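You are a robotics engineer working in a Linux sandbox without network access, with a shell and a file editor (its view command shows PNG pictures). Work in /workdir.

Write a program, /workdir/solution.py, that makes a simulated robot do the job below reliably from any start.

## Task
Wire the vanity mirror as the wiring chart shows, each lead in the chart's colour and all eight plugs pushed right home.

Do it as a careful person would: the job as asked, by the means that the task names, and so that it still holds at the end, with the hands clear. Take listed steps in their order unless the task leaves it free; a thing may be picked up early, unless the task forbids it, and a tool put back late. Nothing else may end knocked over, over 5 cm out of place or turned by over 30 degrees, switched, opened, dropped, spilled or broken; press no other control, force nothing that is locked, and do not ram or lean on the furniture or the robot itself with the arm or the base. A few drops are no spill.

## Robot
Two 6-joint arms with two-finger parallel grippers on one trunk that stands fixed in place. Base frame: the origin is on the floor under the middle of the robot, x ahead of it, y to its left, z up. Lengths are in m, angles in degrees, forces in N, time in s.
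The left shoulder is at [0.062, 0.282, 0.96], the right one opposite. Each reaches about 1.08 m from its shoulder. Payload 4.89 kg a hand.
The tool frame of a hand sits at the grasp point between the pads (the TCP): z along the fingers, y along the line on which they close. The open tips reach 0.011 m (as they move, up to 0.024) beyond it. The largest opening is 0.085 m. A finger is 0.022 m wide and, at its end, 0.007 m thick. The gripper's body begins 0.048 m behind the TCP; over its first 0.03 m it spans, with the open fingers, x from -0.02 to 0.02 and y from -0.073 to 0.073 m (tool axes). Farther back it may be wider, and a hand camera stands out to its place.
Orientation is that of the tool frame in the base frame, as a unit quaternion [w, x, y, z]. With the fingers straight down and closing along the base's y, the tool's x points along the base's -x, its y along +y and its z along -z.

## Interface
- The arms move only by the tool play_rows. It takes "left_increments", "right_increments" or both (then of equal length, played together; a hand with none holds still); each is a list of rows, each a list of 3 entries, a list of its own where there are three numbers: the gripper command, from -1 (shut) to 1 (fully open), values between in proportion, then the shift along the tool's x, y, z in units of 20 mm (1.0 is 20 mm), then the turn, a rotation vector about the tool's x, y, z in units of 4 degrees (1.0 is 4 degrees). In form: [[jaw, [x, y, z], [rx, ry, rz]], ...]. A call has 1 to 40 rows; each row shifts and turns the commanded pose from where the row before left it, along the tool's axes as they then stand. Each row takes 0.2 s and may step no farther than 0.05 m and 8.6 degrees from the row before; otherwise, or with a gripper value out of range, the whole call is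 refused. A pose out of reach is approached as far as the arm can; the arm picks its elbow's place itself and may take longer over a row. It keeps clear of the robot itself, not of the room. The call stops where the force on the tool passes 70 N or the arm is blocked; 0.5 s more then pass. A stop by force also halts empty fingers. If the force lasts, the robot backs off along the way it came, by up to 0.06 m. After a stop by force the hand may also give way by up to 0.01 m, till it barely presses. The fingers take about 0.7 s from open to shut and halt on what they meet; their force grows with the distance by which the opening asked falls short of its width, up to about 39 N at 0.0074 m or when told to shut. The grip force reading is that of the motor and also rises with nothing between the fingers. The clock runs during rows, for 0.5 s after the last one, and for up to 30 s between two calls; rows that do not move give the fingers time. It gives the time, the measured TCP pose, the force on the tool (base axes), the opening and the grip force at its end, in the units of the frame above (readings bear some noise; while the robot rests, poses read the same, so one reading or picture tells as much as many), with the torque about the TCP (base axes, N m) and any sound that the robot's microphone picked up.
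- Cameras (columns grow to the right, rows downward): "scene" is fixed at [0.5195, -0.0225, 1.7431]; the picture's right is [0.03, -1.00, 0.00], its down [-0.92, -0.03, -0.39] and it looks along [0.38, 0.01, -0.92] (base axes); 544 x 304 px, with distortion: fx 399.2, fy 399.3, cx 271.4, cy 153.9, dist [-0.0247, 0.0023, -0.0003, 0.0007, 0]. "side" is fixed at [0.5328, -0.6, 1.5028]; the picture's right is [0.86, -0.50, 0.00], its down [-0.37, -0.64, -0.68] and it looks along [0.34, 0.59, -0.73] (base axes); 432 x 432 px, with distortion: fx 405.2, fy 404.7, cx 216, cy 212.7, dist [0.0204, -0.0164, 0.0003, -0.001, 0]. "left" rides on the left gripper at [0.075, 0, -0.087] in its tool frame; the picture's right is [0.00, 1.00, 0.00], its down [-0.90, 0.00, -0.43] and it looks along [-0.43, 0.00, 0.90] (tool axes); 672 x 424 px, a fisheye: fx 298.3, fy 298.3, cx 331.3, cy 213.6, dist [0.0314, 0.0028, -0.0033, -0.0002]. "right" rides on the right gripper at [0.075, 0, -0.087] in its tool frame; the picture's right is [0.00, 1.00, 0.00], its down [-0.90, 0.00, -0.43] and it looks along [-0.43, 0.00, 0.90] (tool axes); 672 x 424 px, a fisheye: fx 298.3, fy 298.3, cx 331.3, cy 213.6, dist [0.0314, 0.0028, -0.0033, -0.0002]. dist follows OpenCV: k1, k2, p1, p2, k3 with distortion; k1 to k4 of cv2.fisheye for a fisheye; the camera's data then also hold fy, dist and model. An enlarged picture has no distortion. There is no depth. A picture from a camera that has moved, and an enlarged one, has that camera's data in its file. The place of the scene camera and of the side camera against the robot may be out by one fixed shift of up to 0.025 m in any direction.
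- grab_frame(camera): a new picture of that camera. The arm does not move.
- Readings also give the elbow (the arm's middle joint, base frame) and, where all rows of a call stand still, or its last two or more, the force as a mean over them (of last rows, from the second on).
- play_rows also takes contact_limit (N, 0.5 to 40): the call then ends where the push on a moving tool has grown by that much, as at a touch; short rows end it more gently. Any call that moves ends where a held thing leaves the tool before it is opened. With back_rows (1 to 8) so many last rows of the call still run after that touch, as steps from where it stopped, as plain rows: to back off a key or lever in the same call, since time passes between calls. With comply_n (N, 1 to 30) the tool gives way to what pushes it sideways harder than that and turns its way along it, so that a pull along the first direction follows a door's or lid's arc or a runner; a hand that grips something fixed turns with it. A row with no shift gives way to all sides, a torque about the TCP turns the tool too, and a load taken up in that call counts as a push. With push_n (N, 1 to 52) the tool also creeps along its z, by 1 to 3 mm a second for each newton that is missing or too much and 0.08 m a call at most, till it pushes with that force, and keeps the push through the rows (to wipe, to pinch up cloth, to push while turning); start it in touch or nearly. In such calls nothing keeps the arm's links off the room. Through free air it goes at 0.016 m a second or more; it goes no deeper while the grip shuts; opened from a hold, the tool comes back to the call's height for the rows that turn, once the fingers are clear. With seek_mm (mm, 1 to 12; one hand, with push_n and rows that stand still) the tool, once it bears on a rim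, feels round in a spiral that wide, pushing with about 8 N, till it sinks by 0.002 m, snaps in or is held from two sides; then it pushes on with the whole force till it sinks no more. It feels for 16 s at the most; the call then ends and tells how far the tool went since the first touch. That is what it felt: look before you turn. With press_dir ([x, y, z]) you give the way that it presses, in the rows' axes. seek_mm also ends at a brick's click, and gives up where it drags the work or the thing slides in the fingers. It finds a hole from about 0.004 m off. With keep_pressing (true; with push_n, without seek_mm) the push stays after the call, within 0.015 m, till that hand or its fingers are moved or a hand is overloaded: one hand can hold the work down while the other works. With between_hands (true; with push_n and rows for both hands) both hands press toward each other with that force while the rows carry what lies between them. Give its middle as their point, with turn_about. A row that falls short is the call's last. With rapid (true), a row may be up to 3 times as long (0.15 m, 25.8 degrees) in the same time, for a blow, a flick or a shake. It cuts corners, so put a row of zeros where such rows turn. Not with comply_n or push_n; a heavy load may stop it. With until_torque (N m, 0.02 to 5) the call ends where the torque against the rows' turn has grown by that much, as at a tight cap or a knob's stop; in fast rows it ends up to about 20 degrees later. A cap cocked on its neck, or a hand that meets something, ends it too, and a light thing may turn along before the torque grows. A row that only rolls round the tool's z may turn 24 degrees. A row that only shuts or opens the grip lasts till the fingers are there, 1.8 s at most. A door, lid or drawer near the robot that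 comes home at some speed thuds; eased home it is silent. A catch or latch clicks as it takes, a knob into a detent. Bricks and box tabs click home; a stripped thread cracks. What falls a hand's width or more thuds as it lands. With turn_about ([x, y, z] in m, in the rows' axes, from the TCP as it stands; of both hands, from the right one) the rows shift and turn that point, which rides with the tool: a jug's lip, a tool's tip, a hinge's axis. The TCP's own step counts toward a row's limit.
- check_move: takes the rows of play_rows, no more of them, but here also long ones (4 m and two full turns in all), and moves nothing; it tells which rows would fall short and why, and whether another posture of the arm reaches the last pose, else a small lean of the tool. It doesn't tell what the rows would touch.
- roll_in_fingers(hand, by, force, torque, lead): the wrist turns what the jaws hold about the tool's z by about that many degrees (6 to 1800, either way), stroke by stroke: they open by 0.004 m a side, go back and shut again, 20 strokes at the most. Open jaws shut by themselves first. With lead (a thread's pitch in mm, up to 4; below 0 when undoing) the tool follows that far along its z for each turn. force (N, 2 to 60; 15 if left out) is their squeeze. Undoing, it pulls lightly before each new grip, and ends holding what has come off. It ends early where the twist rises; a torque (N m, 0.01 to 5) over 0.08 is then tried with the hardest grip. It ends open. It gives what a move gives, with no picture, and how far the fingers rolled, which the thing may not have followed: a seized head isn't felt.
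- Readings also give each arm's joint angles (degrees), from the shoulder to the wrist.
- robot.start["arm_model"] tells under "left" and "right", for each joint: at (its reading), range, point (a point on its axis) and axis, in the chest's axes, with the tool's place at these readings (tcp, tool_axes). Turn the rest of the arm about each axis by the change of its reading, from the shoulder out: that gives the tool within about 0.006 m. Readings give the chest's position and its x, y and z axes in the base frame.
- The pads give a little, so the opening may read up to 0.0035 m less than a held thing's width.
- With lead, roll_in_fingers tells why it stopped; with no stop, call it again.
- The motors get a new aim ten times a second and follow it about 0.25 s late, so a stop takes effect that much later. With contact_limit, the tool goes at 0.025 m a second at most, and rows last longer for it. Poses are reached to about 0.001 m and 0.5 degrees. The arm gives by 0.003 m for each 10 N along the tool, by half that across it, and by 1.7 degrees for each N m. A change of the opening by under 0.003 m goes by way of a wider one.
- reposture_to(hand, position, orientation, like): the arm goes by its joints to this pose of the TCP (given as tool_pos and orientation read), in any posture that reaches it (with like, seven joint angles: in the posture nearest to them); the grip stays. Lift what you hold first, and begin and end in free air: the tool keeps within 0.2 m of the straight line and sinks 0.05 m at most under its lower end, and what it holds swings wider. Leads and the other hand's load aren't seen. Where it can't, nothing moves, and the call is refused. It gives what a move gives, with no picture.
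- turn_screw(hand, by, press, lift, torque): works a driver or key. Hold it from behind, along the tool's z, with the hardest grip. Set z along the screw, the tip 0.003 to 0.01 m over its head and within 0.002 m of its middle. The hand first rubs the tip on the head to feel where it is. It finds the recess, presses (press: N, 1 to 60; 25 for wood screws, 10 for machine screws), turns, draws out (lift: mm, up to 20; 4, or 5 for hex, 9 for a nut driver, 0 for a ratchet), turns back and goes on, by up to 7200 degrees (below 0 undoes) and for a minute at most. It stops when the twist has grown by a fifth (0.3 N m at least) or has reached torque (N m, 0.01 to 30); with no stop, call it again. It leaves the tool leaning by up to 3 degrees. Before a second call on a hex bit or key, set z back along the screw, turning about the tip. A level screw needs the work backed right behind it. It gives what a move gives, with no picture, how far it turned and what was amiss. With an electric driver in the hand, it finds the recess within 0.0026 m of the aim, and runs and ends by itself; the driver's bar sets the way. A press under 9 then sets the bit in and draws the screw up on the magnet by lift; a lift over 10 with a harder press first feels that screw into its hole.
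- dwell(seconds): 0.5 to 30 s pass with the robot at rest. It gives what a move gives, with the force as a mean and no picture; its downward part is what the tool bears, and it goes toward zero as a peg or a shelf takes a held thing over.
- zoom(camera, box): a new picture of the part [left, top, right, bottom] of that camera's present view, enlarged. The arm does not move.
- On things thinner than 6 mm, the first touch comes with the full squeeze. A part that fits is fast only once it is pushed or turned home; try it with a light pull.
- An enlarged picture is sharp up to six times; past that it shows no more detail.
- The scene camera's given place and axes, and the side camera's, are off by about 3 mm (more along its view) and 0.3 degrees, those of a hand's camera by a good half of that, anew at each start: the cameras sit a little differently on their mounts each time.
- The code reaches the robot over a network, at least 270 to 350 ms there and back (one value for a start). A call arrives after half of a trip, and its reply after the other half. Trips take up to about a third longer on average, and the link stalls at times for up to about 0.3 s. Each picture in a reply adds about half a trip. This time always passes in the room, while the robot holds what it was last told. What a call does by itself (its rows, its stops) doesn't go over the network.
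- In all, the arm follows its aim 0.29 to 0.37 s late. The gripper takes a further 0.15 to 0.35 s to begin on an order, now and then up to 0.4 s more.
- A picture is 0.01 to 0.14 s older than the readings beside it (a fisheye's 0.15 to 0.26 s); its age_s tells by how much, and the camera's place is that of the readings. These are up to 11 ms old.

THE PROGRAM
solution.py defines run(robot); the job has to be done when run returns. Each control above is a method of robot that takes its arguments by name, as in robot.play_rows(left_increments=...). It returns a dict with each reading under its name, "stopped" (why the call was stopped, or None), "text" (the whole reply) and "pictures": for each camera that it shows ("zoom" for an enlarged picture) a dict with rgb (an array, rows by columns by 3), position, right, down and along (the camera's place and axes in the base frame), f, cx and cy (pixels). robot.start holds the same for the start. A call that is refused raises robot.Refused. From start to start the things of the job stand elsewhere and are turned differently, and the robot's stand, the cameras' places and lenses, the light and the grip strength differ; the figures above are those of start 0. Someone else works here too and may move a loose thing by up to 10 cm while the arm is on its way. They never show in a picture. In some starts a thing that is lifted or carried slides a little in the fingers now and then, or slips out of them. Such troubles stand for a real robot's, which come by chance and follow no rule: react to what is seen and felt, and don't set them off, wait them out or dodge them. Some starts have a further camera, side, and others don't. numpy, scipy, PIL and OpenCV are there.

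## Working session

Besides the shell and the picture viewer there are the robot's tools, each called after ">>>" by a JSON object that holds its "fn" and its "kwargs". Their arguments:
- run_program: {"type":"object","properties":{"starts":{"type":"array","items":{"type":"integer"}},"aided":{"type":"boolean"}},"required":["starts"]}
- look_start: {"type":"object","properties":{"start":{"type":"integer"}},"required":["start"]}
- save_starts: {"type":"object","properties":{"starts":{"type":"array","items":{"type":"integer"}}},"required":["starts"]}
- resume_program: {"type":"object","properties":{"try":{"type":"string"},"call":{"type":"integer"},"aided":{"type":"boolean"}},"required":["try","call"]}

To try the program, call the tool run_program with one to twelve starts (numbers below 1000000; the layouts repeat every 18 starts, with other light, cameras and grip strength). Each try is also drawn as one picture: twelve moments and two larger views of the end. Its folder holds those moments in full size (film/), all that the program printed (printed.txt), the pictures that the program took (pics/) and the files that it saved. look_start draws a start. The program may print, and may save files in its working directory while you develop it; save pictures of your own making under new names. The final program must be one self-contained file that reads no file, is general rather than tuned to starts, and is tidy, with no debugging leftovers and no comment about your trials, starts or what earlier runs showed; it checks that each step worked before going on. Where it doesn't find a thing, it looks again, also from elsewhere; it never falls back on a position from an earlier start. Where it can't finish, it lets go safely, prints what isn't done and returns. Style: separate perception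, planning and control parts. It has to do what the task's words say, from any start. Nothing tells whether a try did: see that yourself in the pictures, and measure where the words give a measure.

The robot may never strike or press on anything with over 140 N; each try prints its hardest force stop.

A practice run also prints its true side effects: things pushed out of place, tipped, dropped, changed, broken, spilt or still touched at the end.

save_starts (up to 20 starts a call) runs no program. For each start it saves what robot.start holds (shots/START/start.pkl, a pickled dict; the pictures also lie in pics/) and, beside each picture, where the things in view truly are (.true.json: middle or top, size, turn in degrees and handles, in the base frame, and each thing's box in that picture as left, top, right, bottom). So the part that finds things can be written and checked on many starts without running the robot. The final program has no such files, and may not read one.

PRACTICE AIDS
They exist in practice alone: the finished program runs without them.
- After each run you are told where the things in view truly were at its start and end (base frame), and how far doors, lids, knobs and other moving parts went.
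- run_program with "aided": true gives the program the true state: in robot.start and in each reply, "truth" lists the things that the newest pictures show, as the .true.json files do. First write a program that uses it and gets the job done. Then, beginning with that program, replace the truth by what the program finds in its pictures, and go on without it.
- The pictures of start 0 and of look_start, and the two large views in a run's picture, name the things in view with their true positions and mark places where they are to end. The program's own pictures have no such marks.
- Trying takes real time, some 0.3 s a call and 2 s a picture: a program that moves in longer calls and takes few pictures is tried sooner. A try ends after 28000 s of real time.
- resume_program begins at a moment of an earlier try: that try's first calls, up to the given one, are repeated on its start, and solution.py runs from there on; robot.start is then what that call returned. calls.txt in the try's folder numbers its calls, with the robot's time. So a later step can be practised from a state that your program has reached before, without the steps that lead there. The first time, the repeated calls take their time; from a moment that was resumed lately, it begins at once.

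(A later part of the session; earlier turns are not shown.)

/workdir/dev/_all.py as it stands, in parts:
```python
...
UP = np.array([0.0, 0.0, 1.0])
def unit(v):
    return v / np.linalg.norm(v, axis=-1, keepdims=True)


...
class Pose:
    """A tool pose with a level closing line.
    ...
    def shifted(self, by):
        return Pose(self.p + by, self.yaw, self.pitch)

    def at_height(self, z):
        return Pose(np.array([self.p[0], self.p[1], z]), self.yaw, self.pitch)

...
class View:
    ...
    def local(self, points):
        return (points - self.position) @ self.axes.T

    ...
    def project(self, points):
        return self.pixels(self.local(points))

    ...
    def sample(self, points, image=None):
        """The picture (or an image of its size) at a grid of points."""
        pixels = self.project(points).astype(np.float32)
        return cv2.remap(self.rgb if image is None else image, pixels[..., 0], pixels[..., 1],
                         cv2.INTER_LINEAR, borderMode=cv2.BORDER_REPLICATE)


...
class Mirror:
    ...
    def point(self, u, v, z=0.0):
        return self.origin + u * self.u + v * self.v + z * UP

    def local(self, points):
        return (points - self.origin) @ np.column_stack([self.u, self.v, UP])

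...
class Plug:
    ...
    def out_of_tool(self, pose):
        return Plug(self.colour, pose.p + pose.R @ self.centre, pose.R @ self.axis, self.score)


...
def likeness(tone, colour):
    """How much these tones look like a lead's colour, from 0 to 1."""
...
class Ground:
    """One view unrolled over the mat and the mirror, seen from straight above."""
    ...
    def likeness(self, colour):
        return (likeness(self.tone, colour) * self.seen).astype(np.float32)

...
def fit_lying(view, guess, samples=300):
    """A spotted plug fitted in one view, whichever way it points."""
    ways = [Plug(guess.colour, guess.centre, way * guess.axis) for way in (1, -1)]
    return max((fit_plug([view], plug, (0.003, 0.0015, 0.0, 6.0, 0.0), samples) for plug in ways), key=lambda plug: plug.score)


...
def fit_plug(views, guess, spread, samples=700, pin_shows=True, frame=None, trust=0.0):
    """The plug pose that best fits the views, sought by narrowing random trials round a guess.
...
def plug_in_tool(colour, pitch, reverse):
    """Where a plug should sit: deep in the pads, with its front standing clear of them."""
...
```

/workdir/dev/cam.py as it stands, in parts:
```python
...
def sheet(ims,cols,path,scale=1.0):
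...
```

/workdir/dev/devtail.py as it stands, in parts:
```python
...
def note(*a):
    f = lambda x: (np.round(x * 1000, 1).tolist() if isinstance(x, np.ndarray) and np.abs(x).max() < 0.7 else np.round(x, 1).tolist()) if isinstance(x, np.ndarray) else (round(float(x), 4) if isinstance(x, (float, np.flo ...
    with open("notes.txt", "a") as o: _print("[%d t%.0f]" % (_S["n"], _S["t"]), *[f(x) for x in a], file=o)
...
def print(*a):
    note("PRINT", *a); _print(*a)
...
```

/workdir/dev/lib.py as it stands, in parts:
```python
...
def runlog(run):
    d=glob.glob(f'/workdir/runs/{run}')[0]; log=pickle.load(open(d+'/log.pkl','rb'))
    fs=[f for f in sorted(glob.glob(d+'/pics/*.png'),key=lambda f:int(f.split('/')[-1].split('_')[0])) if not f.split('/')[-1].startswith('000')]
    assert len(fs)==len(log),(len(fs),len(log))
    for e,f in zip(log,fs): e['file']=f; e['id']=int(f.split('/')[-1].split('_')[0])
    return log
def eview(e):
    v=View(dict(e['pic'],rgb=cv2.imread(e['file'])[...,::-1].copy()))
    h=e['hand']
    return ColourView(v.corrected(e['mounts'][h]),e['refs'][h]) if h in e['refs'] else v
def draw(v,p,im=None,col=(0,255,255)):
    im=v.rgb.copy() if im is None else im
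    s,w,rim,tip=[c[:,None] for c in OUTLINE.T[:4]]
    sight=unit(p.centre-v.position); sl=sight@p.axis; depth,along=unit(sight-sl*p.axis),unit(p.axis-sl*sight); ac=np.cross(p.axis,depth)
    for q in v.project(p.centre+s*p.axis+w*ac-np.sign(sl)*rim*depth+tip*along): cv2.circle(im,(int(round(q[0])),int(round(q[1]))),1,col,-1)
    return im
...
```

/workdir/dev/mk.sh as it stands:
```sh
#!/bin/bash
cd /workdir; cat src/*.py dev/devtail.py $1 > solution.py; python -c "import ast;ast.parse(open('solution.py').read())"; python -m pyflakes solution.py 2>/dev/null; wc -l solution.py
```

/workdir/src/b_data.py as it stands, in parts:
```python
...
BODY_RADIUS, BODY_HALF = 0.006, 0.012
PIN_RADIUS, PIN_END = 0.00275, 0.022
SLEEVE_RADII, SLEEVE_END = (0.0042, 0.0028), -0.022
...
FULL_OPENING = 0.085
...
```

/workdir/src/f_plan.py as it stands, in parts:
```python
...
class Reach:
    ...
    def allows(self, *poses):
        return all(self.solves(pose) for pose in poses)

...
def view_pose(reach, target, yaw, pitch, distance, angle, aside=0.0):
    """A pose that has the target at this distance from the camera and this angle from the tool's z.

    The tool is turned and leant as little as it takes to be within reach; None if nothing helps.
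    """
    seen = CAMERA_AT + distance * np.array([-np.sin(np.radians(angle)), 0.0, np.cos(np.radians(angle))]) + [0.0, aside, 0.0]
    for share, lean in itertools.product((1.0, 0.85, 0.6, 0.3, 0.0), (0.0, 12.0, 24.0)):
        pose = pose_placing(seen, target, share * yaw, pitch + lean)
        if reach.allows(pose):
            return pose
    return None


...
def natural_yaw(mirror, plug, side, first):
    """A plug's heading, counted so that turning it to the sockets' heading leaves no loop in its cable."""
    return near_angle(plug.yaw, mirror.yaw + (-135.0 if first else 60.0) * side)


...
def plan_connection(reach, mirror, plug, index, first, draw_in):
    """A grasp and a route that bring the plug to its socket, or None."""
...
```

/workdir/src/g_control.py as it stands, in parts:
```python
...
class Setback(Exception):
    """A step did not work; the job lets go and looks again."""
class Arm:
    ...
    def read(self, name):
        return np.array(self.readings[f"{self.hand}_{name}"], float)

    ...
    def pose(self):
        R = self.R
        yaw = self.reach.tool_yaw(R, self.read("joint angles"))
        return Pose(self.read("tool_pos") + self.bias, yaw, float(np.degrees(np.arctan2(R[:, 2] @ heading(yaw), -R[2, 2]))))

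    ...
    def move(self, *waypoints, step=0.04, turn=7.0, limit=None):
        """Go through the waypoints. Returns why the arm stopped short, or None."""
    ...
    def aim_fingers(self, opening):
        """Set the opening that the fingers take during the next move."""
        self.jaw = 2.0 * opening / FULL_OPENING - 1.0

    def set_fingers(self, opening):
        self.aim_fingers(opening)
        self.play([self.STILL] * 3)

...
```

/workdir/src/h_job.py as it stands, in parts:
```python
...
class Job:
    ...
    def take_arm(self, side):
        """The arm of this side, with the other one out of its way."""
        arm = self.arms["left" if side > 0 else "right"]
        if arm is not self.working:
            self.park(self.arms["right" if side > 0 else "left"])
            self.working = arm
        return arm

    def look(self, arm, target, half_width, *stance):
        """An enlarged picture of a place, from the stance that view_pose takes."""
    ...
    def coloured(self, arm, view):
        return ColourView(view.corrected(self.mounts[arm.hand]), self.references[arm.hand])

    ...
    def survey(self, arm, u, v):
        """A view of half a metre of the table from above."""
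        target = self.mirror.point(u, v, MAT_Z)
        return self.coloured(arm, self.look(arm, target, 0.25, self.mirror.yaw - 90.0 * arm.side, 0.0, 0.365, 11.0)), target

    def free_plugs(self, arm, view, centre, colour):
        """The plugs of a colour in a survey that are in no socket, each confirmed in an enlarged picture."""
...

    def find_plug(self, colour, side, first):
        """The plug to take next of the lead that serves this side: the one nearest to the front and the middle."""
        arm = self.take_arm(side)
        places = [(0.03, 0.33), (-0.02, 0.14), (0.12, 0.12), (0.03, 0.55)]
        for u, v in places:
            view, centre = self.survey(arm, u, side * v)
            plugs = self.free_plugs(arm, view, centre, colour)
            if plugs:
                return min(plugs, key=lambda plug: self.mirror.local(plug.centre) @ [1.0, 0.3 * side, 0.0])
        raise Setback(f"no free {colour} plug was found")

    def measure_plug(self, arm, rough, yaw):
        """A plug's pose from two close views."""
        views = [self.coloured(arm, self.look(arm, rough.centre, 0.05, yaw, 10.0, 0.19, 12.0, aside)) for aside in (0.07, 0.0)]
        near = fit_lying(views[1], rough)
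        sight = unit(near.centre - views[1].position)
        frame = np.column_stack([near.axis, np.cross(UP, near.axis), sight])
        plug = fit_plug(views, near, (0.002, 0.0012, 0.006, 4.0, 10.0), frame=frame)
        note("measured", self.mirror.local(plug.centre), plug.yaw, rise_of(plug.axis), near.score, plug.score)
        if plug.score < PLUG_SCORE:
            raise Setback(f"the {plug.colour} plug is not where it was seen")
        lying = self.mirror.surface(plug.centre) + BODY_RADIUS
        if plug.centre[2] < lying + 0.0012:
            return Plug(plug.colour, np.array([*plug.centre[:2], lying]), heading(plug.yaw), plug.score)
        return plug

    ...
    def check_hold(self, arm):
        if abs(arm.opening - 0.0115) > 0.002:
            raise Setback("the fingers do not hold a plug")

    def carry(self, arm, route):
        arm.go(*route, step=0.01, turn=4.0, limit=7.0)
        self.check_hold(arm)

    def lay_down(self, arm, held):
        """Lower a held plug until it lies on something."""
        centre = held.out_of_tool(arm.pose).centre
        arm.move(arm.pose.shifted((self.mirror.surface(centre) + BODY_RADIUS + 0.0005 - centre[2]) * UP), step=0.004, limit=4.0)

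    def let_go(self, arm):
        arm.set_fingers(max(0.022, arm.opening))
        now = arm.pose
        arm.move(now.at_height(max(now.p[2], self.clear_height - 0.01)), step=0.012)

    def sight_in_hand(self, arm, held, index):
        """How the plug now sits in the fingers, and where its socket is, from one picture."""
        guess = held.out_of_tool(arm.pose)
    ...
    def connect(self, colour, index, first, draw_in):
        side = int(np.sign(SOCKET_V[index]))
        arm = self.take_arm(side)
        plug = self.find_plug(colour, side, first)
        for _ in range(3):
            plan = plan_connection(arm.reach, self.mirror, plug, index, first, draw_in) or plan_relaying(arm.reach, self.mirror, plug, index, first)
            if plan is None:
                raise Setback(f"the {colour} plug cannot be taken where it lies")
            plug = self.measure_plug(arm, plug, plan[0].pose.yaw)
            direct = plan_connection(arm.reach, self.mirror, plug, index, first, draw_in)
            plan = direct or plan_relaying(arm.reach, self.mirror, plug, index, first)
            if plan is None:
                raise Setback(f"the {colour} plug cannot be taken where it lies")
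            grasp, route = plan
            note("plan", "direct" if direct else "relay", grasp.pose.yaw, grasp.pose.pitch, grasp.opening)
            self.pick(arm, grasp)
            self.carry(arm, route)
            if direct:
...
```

View /workdir/dev/m0.png

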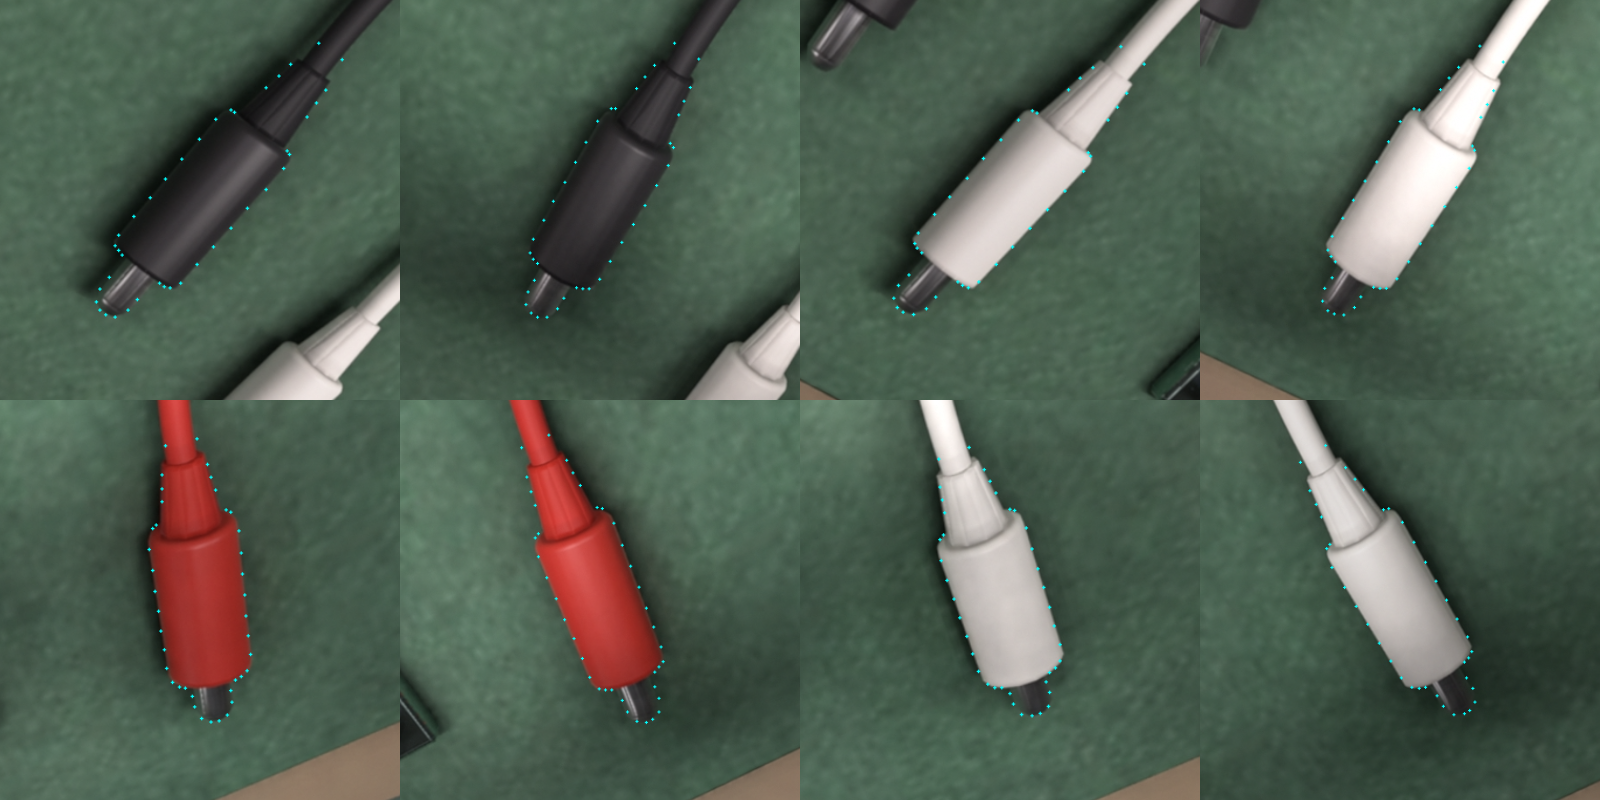

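```bash
cd /workdir/dev; python - <<'E'
p='../src/b_data.py'; s=open(p).read()
s=s.replace("PIN_RADIUS, PIN_END = 0.00275, 0.022","PIN_RADIUS, PIN_END = 0.0025, 0.022")
open(p,'w').write(s)
p='../src/g_control.py'; s=open(p).read()
s=s.replace("self.jaw = 2.0 * opening / FULL_OPENING - 1.0","self.jaw = min(1.0, 2.0 * opening / FULL_OPENING - 1.0)")
open(p,'w').write(s)
p='../src/h_job.py'; s=open(p).read()
a=s.index('    def find_plug('); b=s.index('        near = fit_lying(views[1], rough)')
s=s[:a]+'''    def find_plug(self, colour, side, first):
        """The plug to take next of the lead that serves this side; first the end toward the front and the middle."""
        arm = self.take_arm(side)
        outward = self.mirror.u + side * self.mirror.v
        places = [(0.03, 0.33), (-0.02, 0.14), (0.12, 0.12), (0.03, 0.55)]
        for u, v in places:
            view, centre = self.survey(arm, u, side * v)
            plugs = [plug for plug in self.free_plugs(arm, view, centre, colour) if not first or plug.axis @ outward < 0]
            if plugs:
                return min(plugs, key=lambda plug: plug.centre @ outward)
        raise Setback(f"no free {colour} plug was found")

    def measure_plug(self, arm, rough, yaw):
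        """A plug's pose from two close views."""
        if not arm.reach.allows(Pose(rough.centre + 0.03 * UP, yaw - 12.0 * np.sign(yaw), 15.0)):
            yaw -= 180.0 * round(yaw / 180.0)
        views = [self.coloured(arm, self.look(arm, rough.centre, 0.05, yaw, 10.0, 0.19, 12.0, aside)) for aside in (0.07, 0.0)]
'''+s[b:]
a=s.index('            plan = plan_connection(arm.reach, self.mirror, plug, index, first, draw_in) or'); b=s.index('            direct = plan_connection')
s=s[:a]+'''            plug = self.measure_plug(arm, plug, natural_yaw(self.mirror, plug, side, first))
'''+s[b:]
a=s.index('    def carry('); b=s.index('    def lay_down')
s=s[:a]+'''    def carry(self, arm, route):
        """Carry a plug along a route; where the lead catches on something, lift it over."""
        for goal in route:
            for lift in (0.0, 0.03, 0.03, None):
                if lift is None:
                    raise Setback("the lead is caught")
                if lift:
                    note("snag", self.mirror.local(arm.pose.p), arm.read("force"))
                    arm.move(arm.pose.shifted(lift * UP - 0.01 * unit(goal.p - arm.pose.p)), step=0.01, limit=12.0)
                    goal = goal.at_height(arm.pose.p[2])
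                stopped = arm.move(goal, step=0.01, turn=4.0, limit=12.0)
                self.check_hold(arm)
                if not stopped:
                    break

'''+s[b:]
s=s.replace('''        arm.set_fingers(max(0.022, arm.opening))
''','''        if arm.opening < 0.018:
            arm.set_fingers(0.022)
''')
open(p,'w').write(s)
p='../src/f_plan.py'; s=open(p).read()
s=s.replace("for share, lean in itertools.product((1.0, 0.85, 0.6, 0.3, 0.0), (0.0, 12.0, 24.0)):","for share, lean in itertools.product((1.0, 0.92, 0.8, 0.6, 0.3, 0.0), (0.0, 12.0, 24.0)):")
open(p,'w').write(s)
E
./mk.sh
```

```text
1132 solution.py
```

>>> {"fn": "run_program", "kwargs": {"starts": [0,2,10], "aided": true}}

```text
start 0: the program ran to its end; ended at 826 s after 333 calls; force stops 0; side effects: none; picture: runs/013_start0/film.png
truly, at the start (base frame, m): black lead middle [0.833, 0.355, 0.746]; black plug middle [0.693, 0.36, 0.749], turned -92.0 degrees; black plug middle [0.974, 0.349, 0.749], turned -92.0 degrees; white lead middle [0.863, 0.285, 0.746]; white plug middle [0.688, 0.293, 0.749], turned -93.0 degrees; white plug middle [1.039, 0.277, 0.749], turned -93.0 degrees; red lead middle [0.843, -0.385, 0.746]; red plug middle [0.703, -0.375, 0.749], turned -94.0 degrees; red plug middle [0.984, -0.395, 0.749], turned -94.0 degrees; white lead middle [0.866, -0.32, 0.746]; white plug middle [0.69, -0.32, 0.749], turned -90.0 degrees; white plug middle [1.041, -0.319, 0.749], turned -90.0 degrees
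truly, at the end (base frame, m): black lead middle [0.72, 0.064, 0.766]; black plug middle [0.798, 0.032, 0.774], turned 90.0 degrees; black plug middle [0.798, 0.094, 0.774], turned -91.0 degrees; white lead middle [0.721, 0.113, 0.767]; white plug middle [0.798, -0.004, 0.774], turned 90.0 degrees; white plug middle [0.799, 0.203, 0.774], turned -90.0 degrees; red lead middle [0.722, -0.109, 0.765]; red plug middle [0.798, -0.076, 0.774], turned 90.0 degrees; red plug middle [0.797, -0.162, 0.774], turned -90.0 degrees; white lead middle [0.716, -0.143, 0.767]; white plug middle [0.798, -0.04, 0.774], turned 90.0 degrees; white plug middle [0.797, -0.247, 0.774], turned -90.0 degrees
All eight plugs are home.

start 2: the program ran to its end; ended at 876 s after 365 calls; force stops 0; side effects: none; picture: runs/013_start2/film.png
truly, at the start (base frame, m): black lead middle [0.828, 0.396, 0.746]; black plug middle [0.688, 0.398, 0.749], turned -91.0 degrees; black plug middle [0.969, 0.394, 0.749], turned -91.0 degrees; white lead middle [0.815, 0.358, 0.746]; white plug middle [0.639, 0.355, 0.749], turned -89.0 degrees; white plug middle [0.991, 0.362, 0.749], turned -89.0 degrees; red lead middle [0.806, -0.33, 0.746]; red plug middle [0.666, -0.319, 0.749], turned -95.0 degrees; red plug middle [0.946, -0.341, 0.749], turned -95.0 degrees; white lead middle [0.815, -0.285, 0.746]; white plug middle [0.64, -0.271, 0.749], turned -94.0 degrees; white plug middle [0.99, -0.298, 0.749], turned -94.0 degrees; vanity mirror back middle [0.803, 0.041, 0.77], turned -90.0 degrees
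truly, at the end (base frame, m): black lead middle [0.658, 0.125, 0.767]; black plug middle [0.736, 0.096, 0.774], turned 90.0 degrees; black plug middle [0.736, 0.158, 0.774], turned -91.0 degrees; white lead middle [0.659, 0.176, 0.768]; white plug middle [0.736, 0.06, 0.774], turned 89.0 degrees; white plug middle [0.737, 0.267, 0.774], turned -90.0 degrees; red lead middle [0.659, -0.047, 0.766]; red plug middle [0.735, -0.012, 0.774], turned 89.0 degrees; red plug middle [0.735, -0.098, 0.774], turned -90.0 degrees; white lead middle [0.635, -0.087, 0.761]; white plug middle [0.692, 0.028, 0.763], turned 96.0 degrees; white plug middle [0.734, -0.183, 0.774], turned -90.0 degrees
SWITCH LAMP R: the plug did not go into SWITCH LAMP R
SWITCH LAMP R: no free white plug was found
SWITCH LAMP R: no free white plug was found
Not plugged in: SWITCH LAMP R

start 10: the program ran to its end; ended at 799 s after 320 calls; force stops 0; side effects: none; picture: runs/013_start10/film.png
truly, at the start (base frame, m): black lead middle [0.817, 0.187, 0.746]; black plug middle [0.677, 0.183, 0.749], turned -89.0 degrees; black plug middle [0.958, 0.19, 0.749], turned -89.0 degrees; white lead middle [0.829, 0.125, 0.746]; white plug middle [0.654, 0.136, 0.749], turned -94.0 degrees; white plug middle [1.005, 0.113, 0.749], turned -94.0 degrees; red lead middle [0.826, -0.512, 0.746]; red plug middle [0.687, -0.536, 0.749], turned -80.0 degrees; red plug middle [0.965, -0.489, 0.749], turned -80.0 degrees; white lead middle [0.82, -0.455, 0.746]; white plug middle [0.644, -0.455, 0.749], turned -90.0 degrees; white plug middle [0.996, -0.455, 0.749], turned -90.0 degrees; vanity mirror back middle [0.803, -0.176, 0.77], turned -90.0 degrees
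truly, at the end (base frame, m): black lead middle [0.657, -0.095, 0.767]; black plug middle [0.735, -0.123, 0.774], turned 91.0 degrees; black plug middle [0.735, -0.061, 0.774], turned -91.0 degrees; white lead middle [0.658, -0.043, 0.768]; white plug middle [0.736, -0.159, 0.774], turned 90.0 degrees; white plug middle [0.734, 0.048, 0.774], turned -90.0 degrees; red lead middle [0.661, -0.265, 0.765]; red plug middle [0.736, -0.231, 0.774], turned 90.0 degrees; red plug middle [0.737, -0.317, 0.774], turned -89.0 degrees; white lead middle [0.65, -0.442, 0.764]; white plug middle [0.669, -0.368, 0.763], turned -1.0 degrees; white plug middle [0.737, -0.402, 0.774], turned -90.0 degrees
SWITCH LAMP R: the white plug is not where it was seen
SWITCH LAMP R: no free white plug was found
SWITCH LAMP R: no free white plug was found
Not plugged in: SWITCH LAMP R
```

```bash
cd /workdir/runs; grep -v -E "spot|plan direct" 013_start2/notes.txt | cut -c1-130; grep -E "spot white|PRINT|snag|END|relay" 013_start10/notes.txt | cut -c1-130;  grep -E "snag|END" 013_start0/notes.txt
```

```text
[38 t71] measured [-61.7, 356.4, -24.4] -179.8409 7.0298 0.5897 0.5997
[38 t71] plan relay 0.1591 6.0 0.021
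[48 t92] picked 0.0116 0.0006 None
[59 t124] measured [-96.1, 187.3, -11.8] -111.8933 -0.854 0.6879 0.6367
[67 t141] picked 0.0116 0.0005 None
[75 t173] in hand [-0.7, -0.8, 0.1] 0.6041 socket [0.0, 0.1, -0.0]
[78 t183] pushed 16.0 -0.0016 snap [-1.2, -0.2, 0.3] stopped in row 22 (left hand): the force
[82 t189] seat SWITCH IN -0.0005 0.7192
[89 t206] measured [-51.7, 191.5, -10.7] 54.7655 -3.6332 0.6632 0.659
[97 t223] picked 0.0116 -0.0004 None
[101 t233] in hand [-2.1, -0.4, 0.2] 0.568 socket [0.0, 0.2, 0.0]
[106 t246] pushed 16.0 -0.0023 snap [-2.2, -0.9, -0.4] stopped in row 21 (left hand): the force
[110 t252] seat DRIVER OUT -0.0004 0.6422
[119 t273] measured [-79.8, -361.4, -25.1] 175.8828 -1.952 0.8479 0.851
[129 t293] picked 0.0118 0.0005 None
[132 t314] snag [-94.3, 13.4, 51.9] [-0.4, -0.7, -0.3]
[140 t339] in hand [-0.5, 0.7, 0.2] 0.8258 socket [0.0, 0.2, 0.0]
[145 t352] pushed 16.0 -0.001 snap [-1.0, -1.6, -0.1] stopped in row 22 (right hand): the forc
[149 t358] seat SWITCH HEAT -0.0006 0.8884
[156 t375] measured [-108.6, -231.5, -11.0] -58.6333 -1.9331 0.8292 0.82
[163 t391] picked 0.012 0.0002 None
[169 t406] in hand [-0.5, 0.4, 0.2] 0.8104 socket [0.0, 0.0, 0.0]
[174 t418] pushed 16.0 -0.001 snap [-0.4, 0.0, -1.0] stopped in row 21 (right hand): the forc
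[178 t425] seat DEMISTER HEAT -0.0009 0.8696
[187 t446] measured [-109.9, 312.7, -25.1] -178.0442 4.4674 0.729 0.7404
[187 t446] plan relay 1.9558 6.0 0.021
[197 t466] picked 0.0114 -0.0003 None
[208 t497] measured [-105.7, 197.6, -12.2] -119.1154 -1.8447 0.6479 0.6638
[216 t514] picked 0.0116 -0.0003 None
[222 t534] in hand [0.3, -0.5, -0.1] 0.4723 socket [0.0, 0.3, -0.2]
[227 t547] pushed 16.0 -0.0011 snap [0.2, 0.7, -0.3] stopped in row 21 (left hand): the force
[231 t553] seat SWITCH LAMP L -0.0013 0.629
[238 t570] measured [52.4, 293.7, -23.3] 42.2363 -13.6879 0.6601 0.7599
[248 t590] picked 0.0117 -0.0008 None
[256 t610] in hand [0.0, -0.8, -0.1] 0.4128 socket [-0.0, -0.0, -0.1]
[261 t623] pushed 16.0 -0.0016 snap [-500.0, 0.0, -100.0] stopped in row 22 (left hand): the force
[265 t629] seat LEFT LAMP -0.0009 0.5998
[274 t653] measured [-106.4, -314.2, -24.9] 176.084 -2.0432 0.7801 0.7765
[283 t672] picked 0.0118 0.0009 None
[289 t699] in hand [-1.0, 1.0, -0.1] 0.413 socket [0.0, 0.3, 0.2]
[294 t711] pushed 16.0 0.0076  [-2.5, 0.3, 1.3] stopped in row 14 (right hand): the forc
[296 t716] PRINT SWITCH LAMP R: the plug did not go into SWITCH LAMP R
[310 t746] PRINT SWITCH LAMP R: no free white plug was found
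[323 t775] PRINT SWITCH LAMP R: no free white plug was found
[331 t794] measured [40.6, -293.2, -23.7] -44.8795 -12.3824 0.6832 0.7604
[340 t813] picked 0.0115 0.0002 None
[348 t833] in hand [-1.1, 0.7, 0.3] 0.374 socket [0.0, 0.3, 0.3]
[353 t846] pushed 16.0 -0.0018 snap [-0.9, 0.0, 0.3] stopped in row 23 (right hand): the forc
[357 t853] seat RIGHT LAMP -0.0015 0.6104
[365 t876] PRINT Not plugged in: SWITCH LAMP R
[365 t876] END 1049.7376 75.9112
[48 t107] snag [-91.6, -20.1, 51.1] [0.3, -0.4, -0.7]
[97 t227] plan relay 11.0209 6.0 0.021
[174 t418] spot white [-92.3, 313.3, -25.5] 176.5044 0.7029 0.7905
[175 t418] spot white [260.1, 287.8, -25.5] -3.7748 0.6685 0.7633
[205 t497] spot white [56.3, 291.4, -25.5] 41.917 0.7041 0.7884
[235 t570] spot white [-108.4, -277.3, -25.5] 178.4056 0.673 0.7904
[236 t570] spot white [244.0, -280.6, -25.5] 0.0481 0.6613 0.758
[240 t581] plan relay -0.179 6.0 0.021
[259 t632] PRINT SWITCH LAMP R: the white plug is not where it was seen
[263 t640] spot white [196.5, -285.0, -25.5] 7.7605 0.6701 0.7595
[266 t646] spot white [213.6, -34.4, -11.5] 83.2804 0.2635 0.3084
[269 t654] spot white [196.8, -285.1, -25.5] 7.2659 0.7515 0.7851
[271 t663] PRINT SWITCH LAMP R: no free white plug was found
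[275 t672] spot white [196.3, -284.9, -25.5] 7.8294 0.6625 0.7614
[278 t681] spot white [214.2, -36.5, -11.5] 97.6885 0.2616 0.3063
[281 t689] spot white [196.8, -285.2, -25.5] 7.2501 0.7479 0.7847
[284 t699] spot white [-3.7, -298.6, -25.5] -15.8147 0.2577 0.2849
[284 t699] PRINT SWITCH LAMP R: no free white plug was found
[288 t709] spot white [196.5, -284.9, -25.5] 7.6436 0.6612 0.7642
[320 t799] PRINT Not plugged in: SWITCH LAMP R
[320 t799] END 978.3747 88.3462
[333 t825] END 1011.2168 52.4707
```

View /workdir/runs/013_start0/film.png

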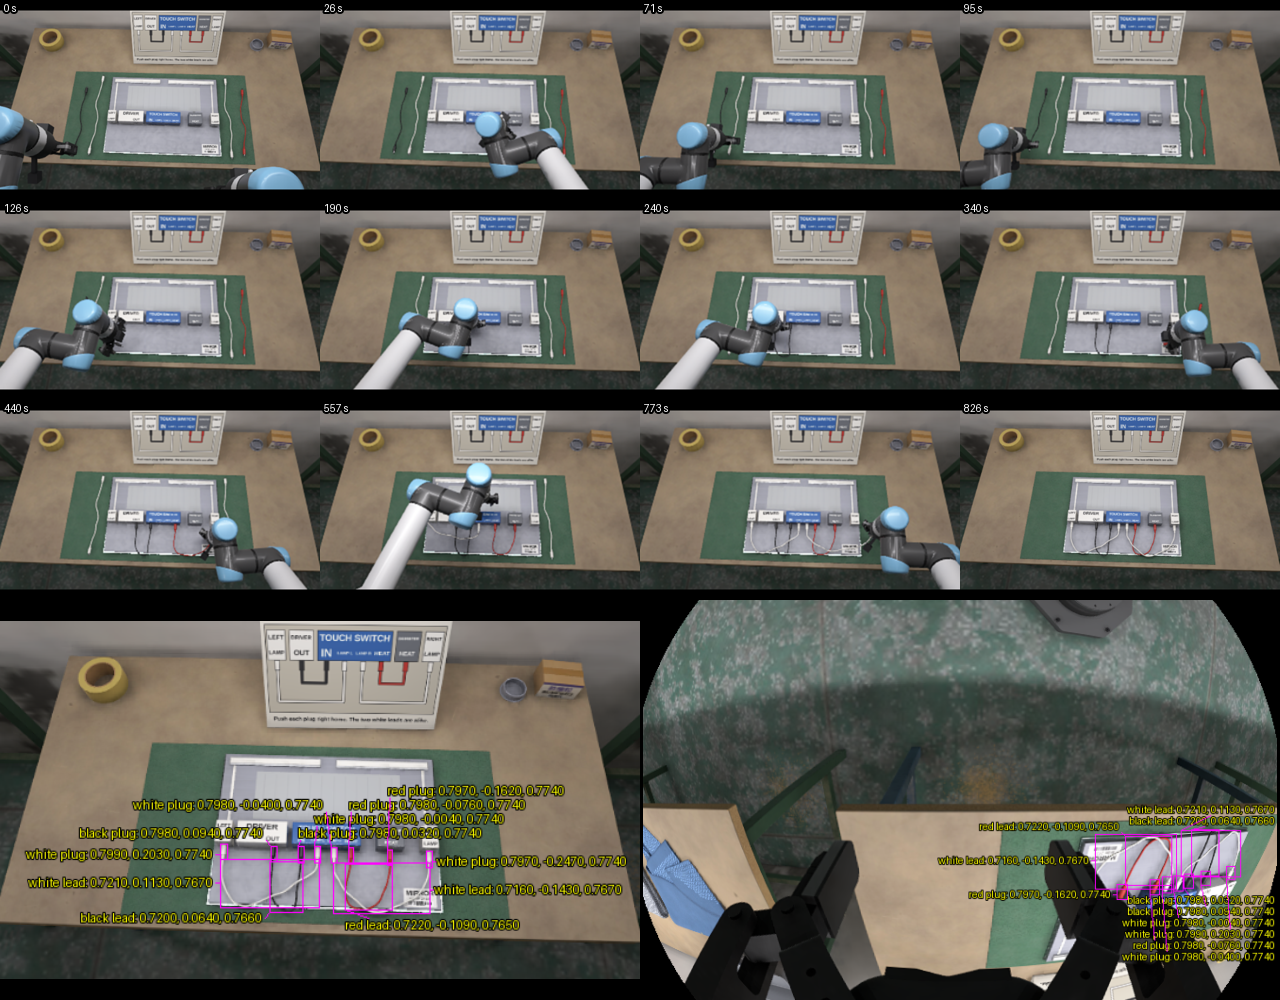

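```bash
cd /workdir/dev; cat > v.py <<'E'
# v.py SIZE COLS run:n,n,... run:n  -> sheet of pictures by dev call number
from lib import *
ims=[]
for a in sys.argv[3:]:
    run,ns=a.split(':'); log=runlog(run)
    es=[e for e in log if ns in e['by']] if not ns[0].isdigit() and ns[0]!='-' else [log[int(n)] if n[0]=='-' else min(log,key=lambda e:abs(e['n']-int(n))) for n in ns.split(',')]
    for e in es:
        im=cv2.imread(e['file'])[::-1,::-1,::-1]; k=int(sys.argv[1])/max(im.shape)
        im=cv2.resize(np.ascontiguousarray(im),None,fx=k,fy=k,interpolation=cv2.INTER_AREA)
        cv2.putText(im,'%s #%d'%(run[9:],e['n']),(3,14),0,0.45,(255,255,0),1); ims.append(im)
sheet(ims,int(sys.argv[2]),'m0.png')
E
python v.py 500 3 013_start2:222,289,302,-1 013_start10:255,257,259,265,-2
```

```text
(no output)
```

View /workdir/dev/m0.png

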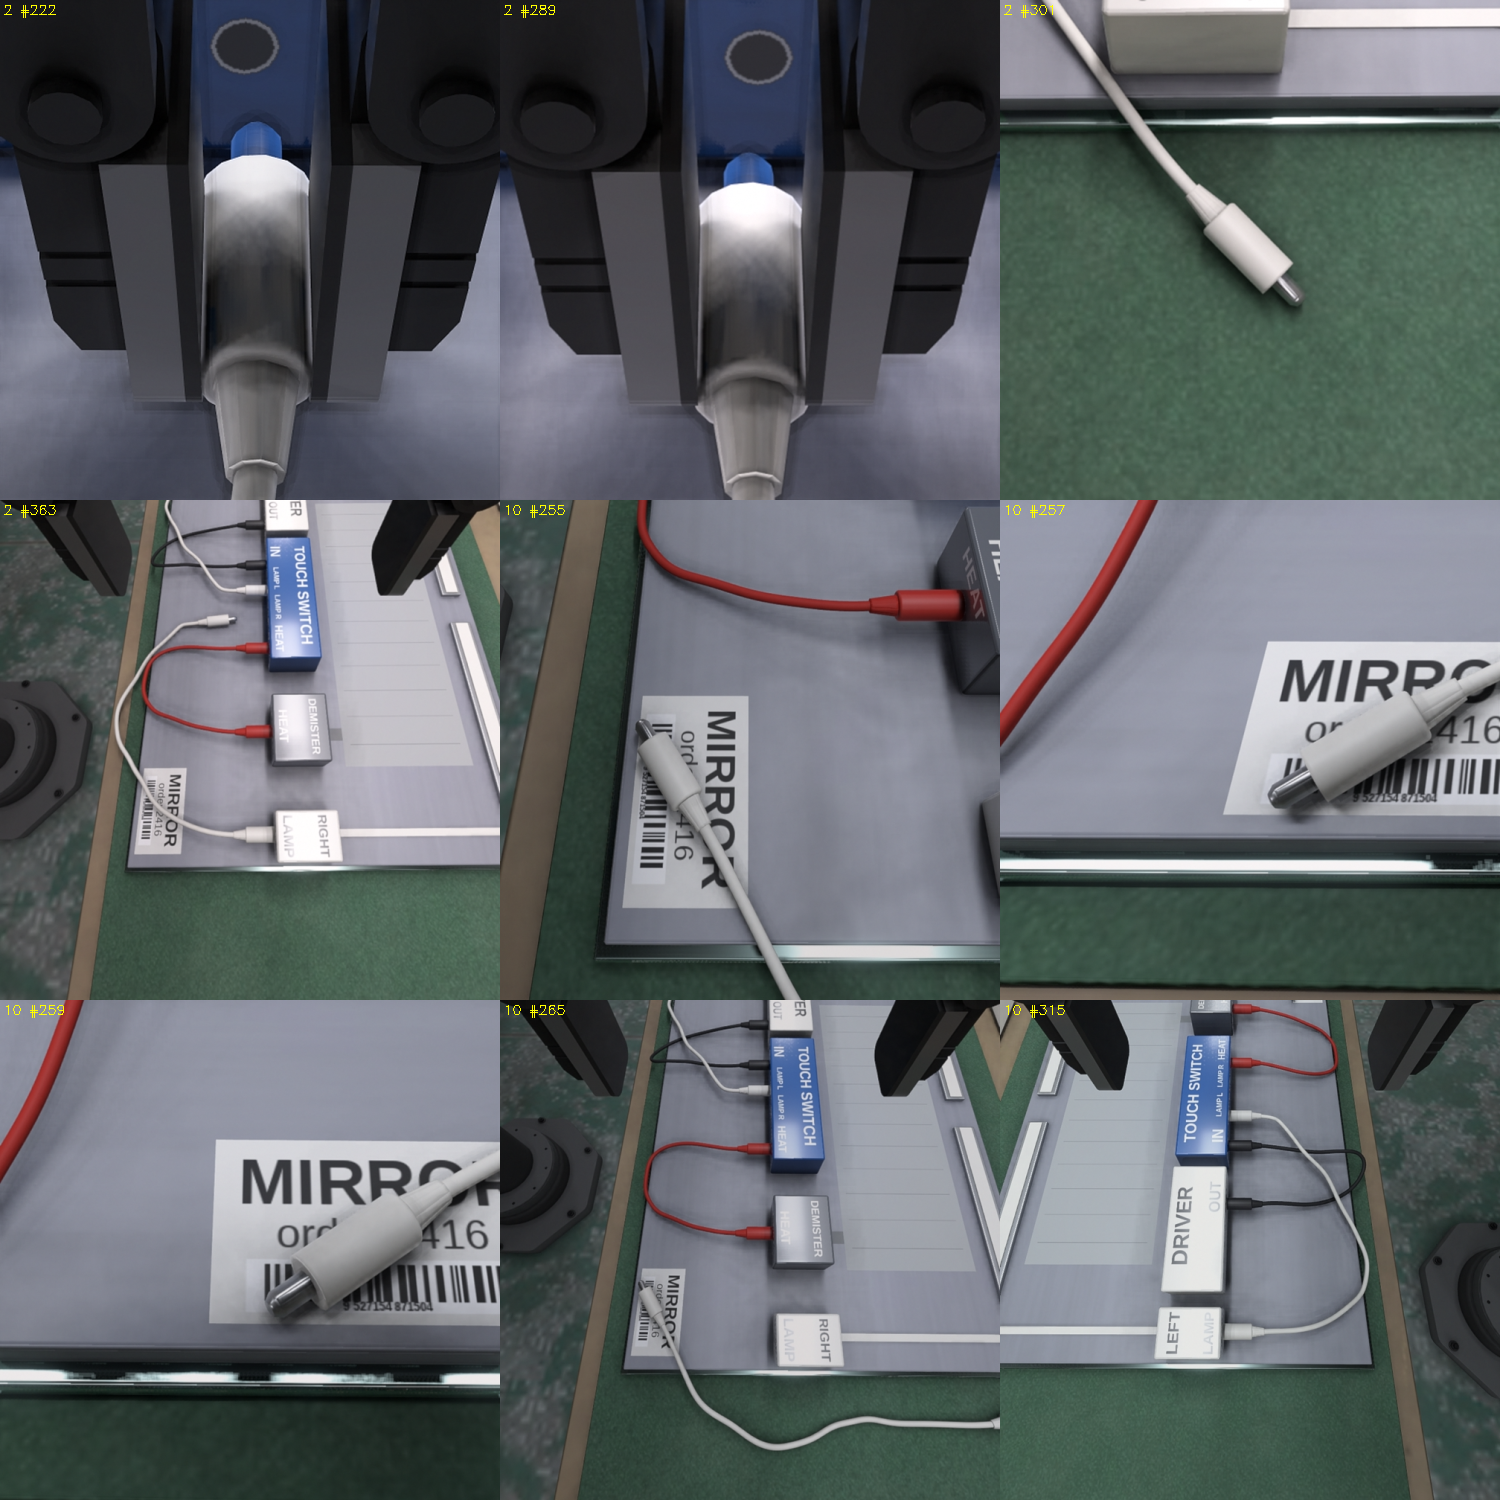

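```bash
cd /workdir/dev; cat > t6.py <<'E'
from lib import *
ims=[]
for run in ('013_start0','013_start2','013_start10'):
    log=runlog(run)
    seats=[e for e in log if 'seat_gap' in e['by']]
    for e in [e for e in log if 'sight_in_hand' in e['by']]:
        m=Mirror(*e['mirror']); P=Pose(**e['pose']); v=eview(e)
        t=min([t for t in e['truth'] if 'plug' in t['name']],key=lambda t:np.linalg.norm(t['centre']-P.p))
        print(run,e['n'],e['hand'],t['name'],np.round(m.local(np.array(t['centre']))*1000,1),t['tilt'],t['yaw'],'tcp',np.round(m.local(P.p)*1000,1),round(P.pitch,1),np.round(m.origin,4))
log=runlog('013_start2'); e=[e for e in log if 'survey' in e['by'] and e['n']>298][1]; v=eview(e); m=Mirror(*e['mirror']); print(e['n'],e['refs'])
g=Ground(v,m,m.point(-0.02,-0.14),0.5,BODY_RADIUS)
n=lambda x:np.clip(x*255,0,255).astype(np.uint8)
ims=[v.sample(g.points),n(g.likeness('white')),n(g.tone[...,0]+0.5),n(g.tone[...,2]*4+0.5)]
log=runlog('013_start10'); e=[e for e in log if e['n']==265][0]; v=eview(e); m=Mirror(*e['mirror']); print(e['n'],e['refs'])
g=Ground(v,m,m.point(-0.02,-0.14),0.5,BODY_RADIUS)
ims+=[v.sample(g.points),n(g.likeness('white')),n(g.tone[...,0]+0.5),n(g.tone[...,2]*4+0.5)]
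sheet([i[80:,100:400] for i in ims],4,'m0.png',1.2)
E
python t6.py
```

```text
013_start0 73 left black plug [-36.2  52.5  -0.6] 90 90.0 tcp [-40.2  53.5  19.4] 5.8 [ 0.8102 -0.0226  0.7746]
013_start0 103 left black plug [-36.3 115.5  -0.6] 89 -89.0 tcp [-40.8 116.2  19.8] 5.7 [ 0.8102 -0.0226  0.7746]
013_start0 157 right red plug [-39.1 -53.5   0.4] 90 90.0 tcp [-41.  -54.1  20.1] 5.7 [ 0.8102 -0.0226  0.7746]
013_start0 187 right red plug [ -37.1 -139.5    0.4] 90 -90.0 tcp [ -40.  -140.5   20.4] 5.7 [ 0.8102 -0.0226  0.7746]
013_start0 221 left white plug [-36.2  18.5   0.4] 92 90.0 tcp [-39.7  18.4  20. ] 6.3 [ 0.8102 -0.0226  0.7746]
013_start0 251 left white plug [-35.3 224.5  -1.6] 94 -91.0 tcp [-39.4 225.4  19.2] 6.1 [ 0.8102 -0.0226  0.7746]
013_start0 285 right white plug [-36.2 -17.5  -0.6] 92 90.0 tcp [-40.  -18.3  19.4] 6.1 [ 0.8102 -0.0226  0.7746]
013_start0 316 right white plug [ -38.  -224.5   -0.6] 92 -89.0 tcp [ -40.4 -225.3   19.7] 6.0 [ 0.8102 -0.0226  0.7746]
013_start2 75 left black plug [-36.8  54.9   0. ] 92 90.0 tcp [-40.1  55.4  20. ] 6.0 [0.7474 0.0409 0.775 ]
013_start2 101 left black plug [-36.2 115.9   0. ] 89 -88.0 tcp [-40.6 116.1  19.9] 6.2 [0.7474 0.0409 0.775 ]
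013_start2 140 right red plug [-38.1 -53.1   0. ] 90 89.0 tcp [-41.2 -54.3  19.9] 5.8 [0.7474 0.0409 0.775 ]
013_start2 169 right red plug [ -36.5 -139.1   -1. ] 91 -90.0 tcp [ -40.5 -140.1   19.6] 6.7 [0.7474 0.0409 0.775 ]
013_start2 222 left white plug [-37.5  17.9   0. ] 92 90.0 tcp [-40.1  17.8  19.4] 5.7 [0.7474 0.0409 0.775 ]
013_start2 256 left white plug [-37.9 224.9   0. ] 92 -91.0 tcp [-40.5 225.2  20. ] 6.0 [0.7474 0.0409 0.775 ]
013_start2 289 right white plug [-36.3 -16.1  -3. ] 90 90.0 tcp [-40.3 -17.8  19.7] 6.0 [0.7474 0.0409 0.775 ]
013_start2 348 right white plug [ -36.  -224.1    0. ] 92 -90.0 tcp [ -40.2 -225.    19.7] 6.2 [0.7474 0.0409 0.775 ]
013_start10 54 left black plug [-37.4  53.5  -0.2] 91 91.0 tcp [-40.3  53.8  19.8] 6.2 [ 0.7479 -0.1771  0.7742]
013_start10 79 left black plug [-36.8 115.5  -0.2] 89 -88.0 tcp [-40.2 115.9  19.6] 5.8 [ 0.7479 -0.1771  0.7742]
013_start10 130 right red plug [-37.4 -53.5  -0.2] 91 91.0 tcp [-40.3 -54.5  20.3] 6.1 [ 0.7479 -0.1771  0.7742]
013_start10 163 right red plug [ -36.2 -138.5   -0.2] 90 -90.0 tcp [ -40.7 -139.6   18.9] 6.0 [ 0.7479 -0.1771  0.7742]
013_start10 195 left white plug [-36.7  18.5  -0.2] 91 90.0 tcp [-40.4  19.2  19.2] 6.0 [ 0.7479 -0.1771  0.7742]
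013_start10 224 left white plug [-36.8 224.5  -0.2] 92 -90.0 tcp [-40.7 224.8  19.9] 5.8 [ 0.7479 -0.1771  0.7742]
013_start10 303 right white plug [ -38.  -224.5    0.8] 91 -89.0 tcp [ -40.5 -225.1   19.8] 5.8 [ 0.7479 -0.1771  0.7742]
303 {'right': array([171., 169., 183.]), 'left': array([144., 146., 159.])}
265 {'right': array([146., 149., 164.]), 'left': array([143., 148., 162.])}
```

View /workdir/dev/m0.png

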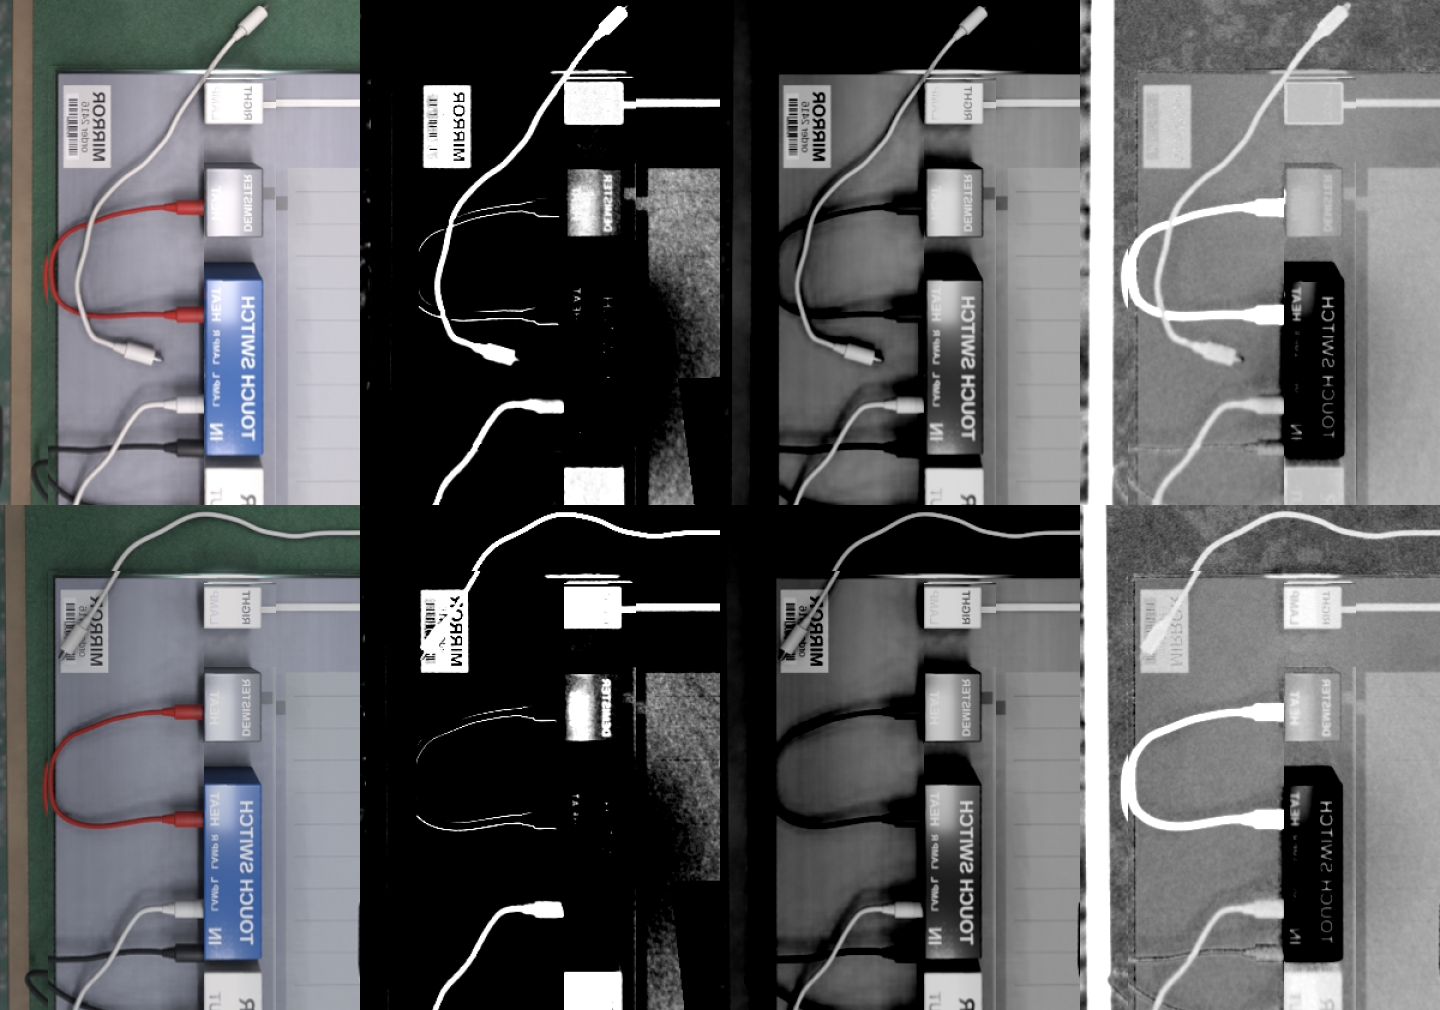

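```bash
cd /workdir/dev; cat > t7.py <<'E'
from lib import *
ims=[]
for run in ('013_start2','013_start0','013_start10'):
    log=runlog(run)
    for e in [e for e in log if 'sight_in_hand' in e['by']]:
        m=Mirror(*e['mirror']); P=Pose(**e['pose']); v=eview(e)
        t=min([t for t in e['truth'] if 'plug' in t['name']],key=lambda t:np.linalg.norm(t['centre']-P.p)); col=t['name'].split()[0]
        held=plug_in_tool(col,6,False); g=held.out_of_tool(P)
        p=fit_plug([v], g, (0.002, 0.0006, 0.0004, 0.5, 1.0), trust=0.004)
        im=draw(v,p); 
        cv2.circle(im,tuple(int(x) for x in v.project(np.array(t['centre']))),3,(255,0,0),-1); cv2.circle(im,tuple(int(x) for x in v.project(p.centre)),3,(0,255,0),-1)
        if len(ims)<12: ims.append(im[::-1,::-1][40:,200:472])
sheet(ims,6,'m0.png',0.9)
E
python t7.py
```

```text
(no output)
```

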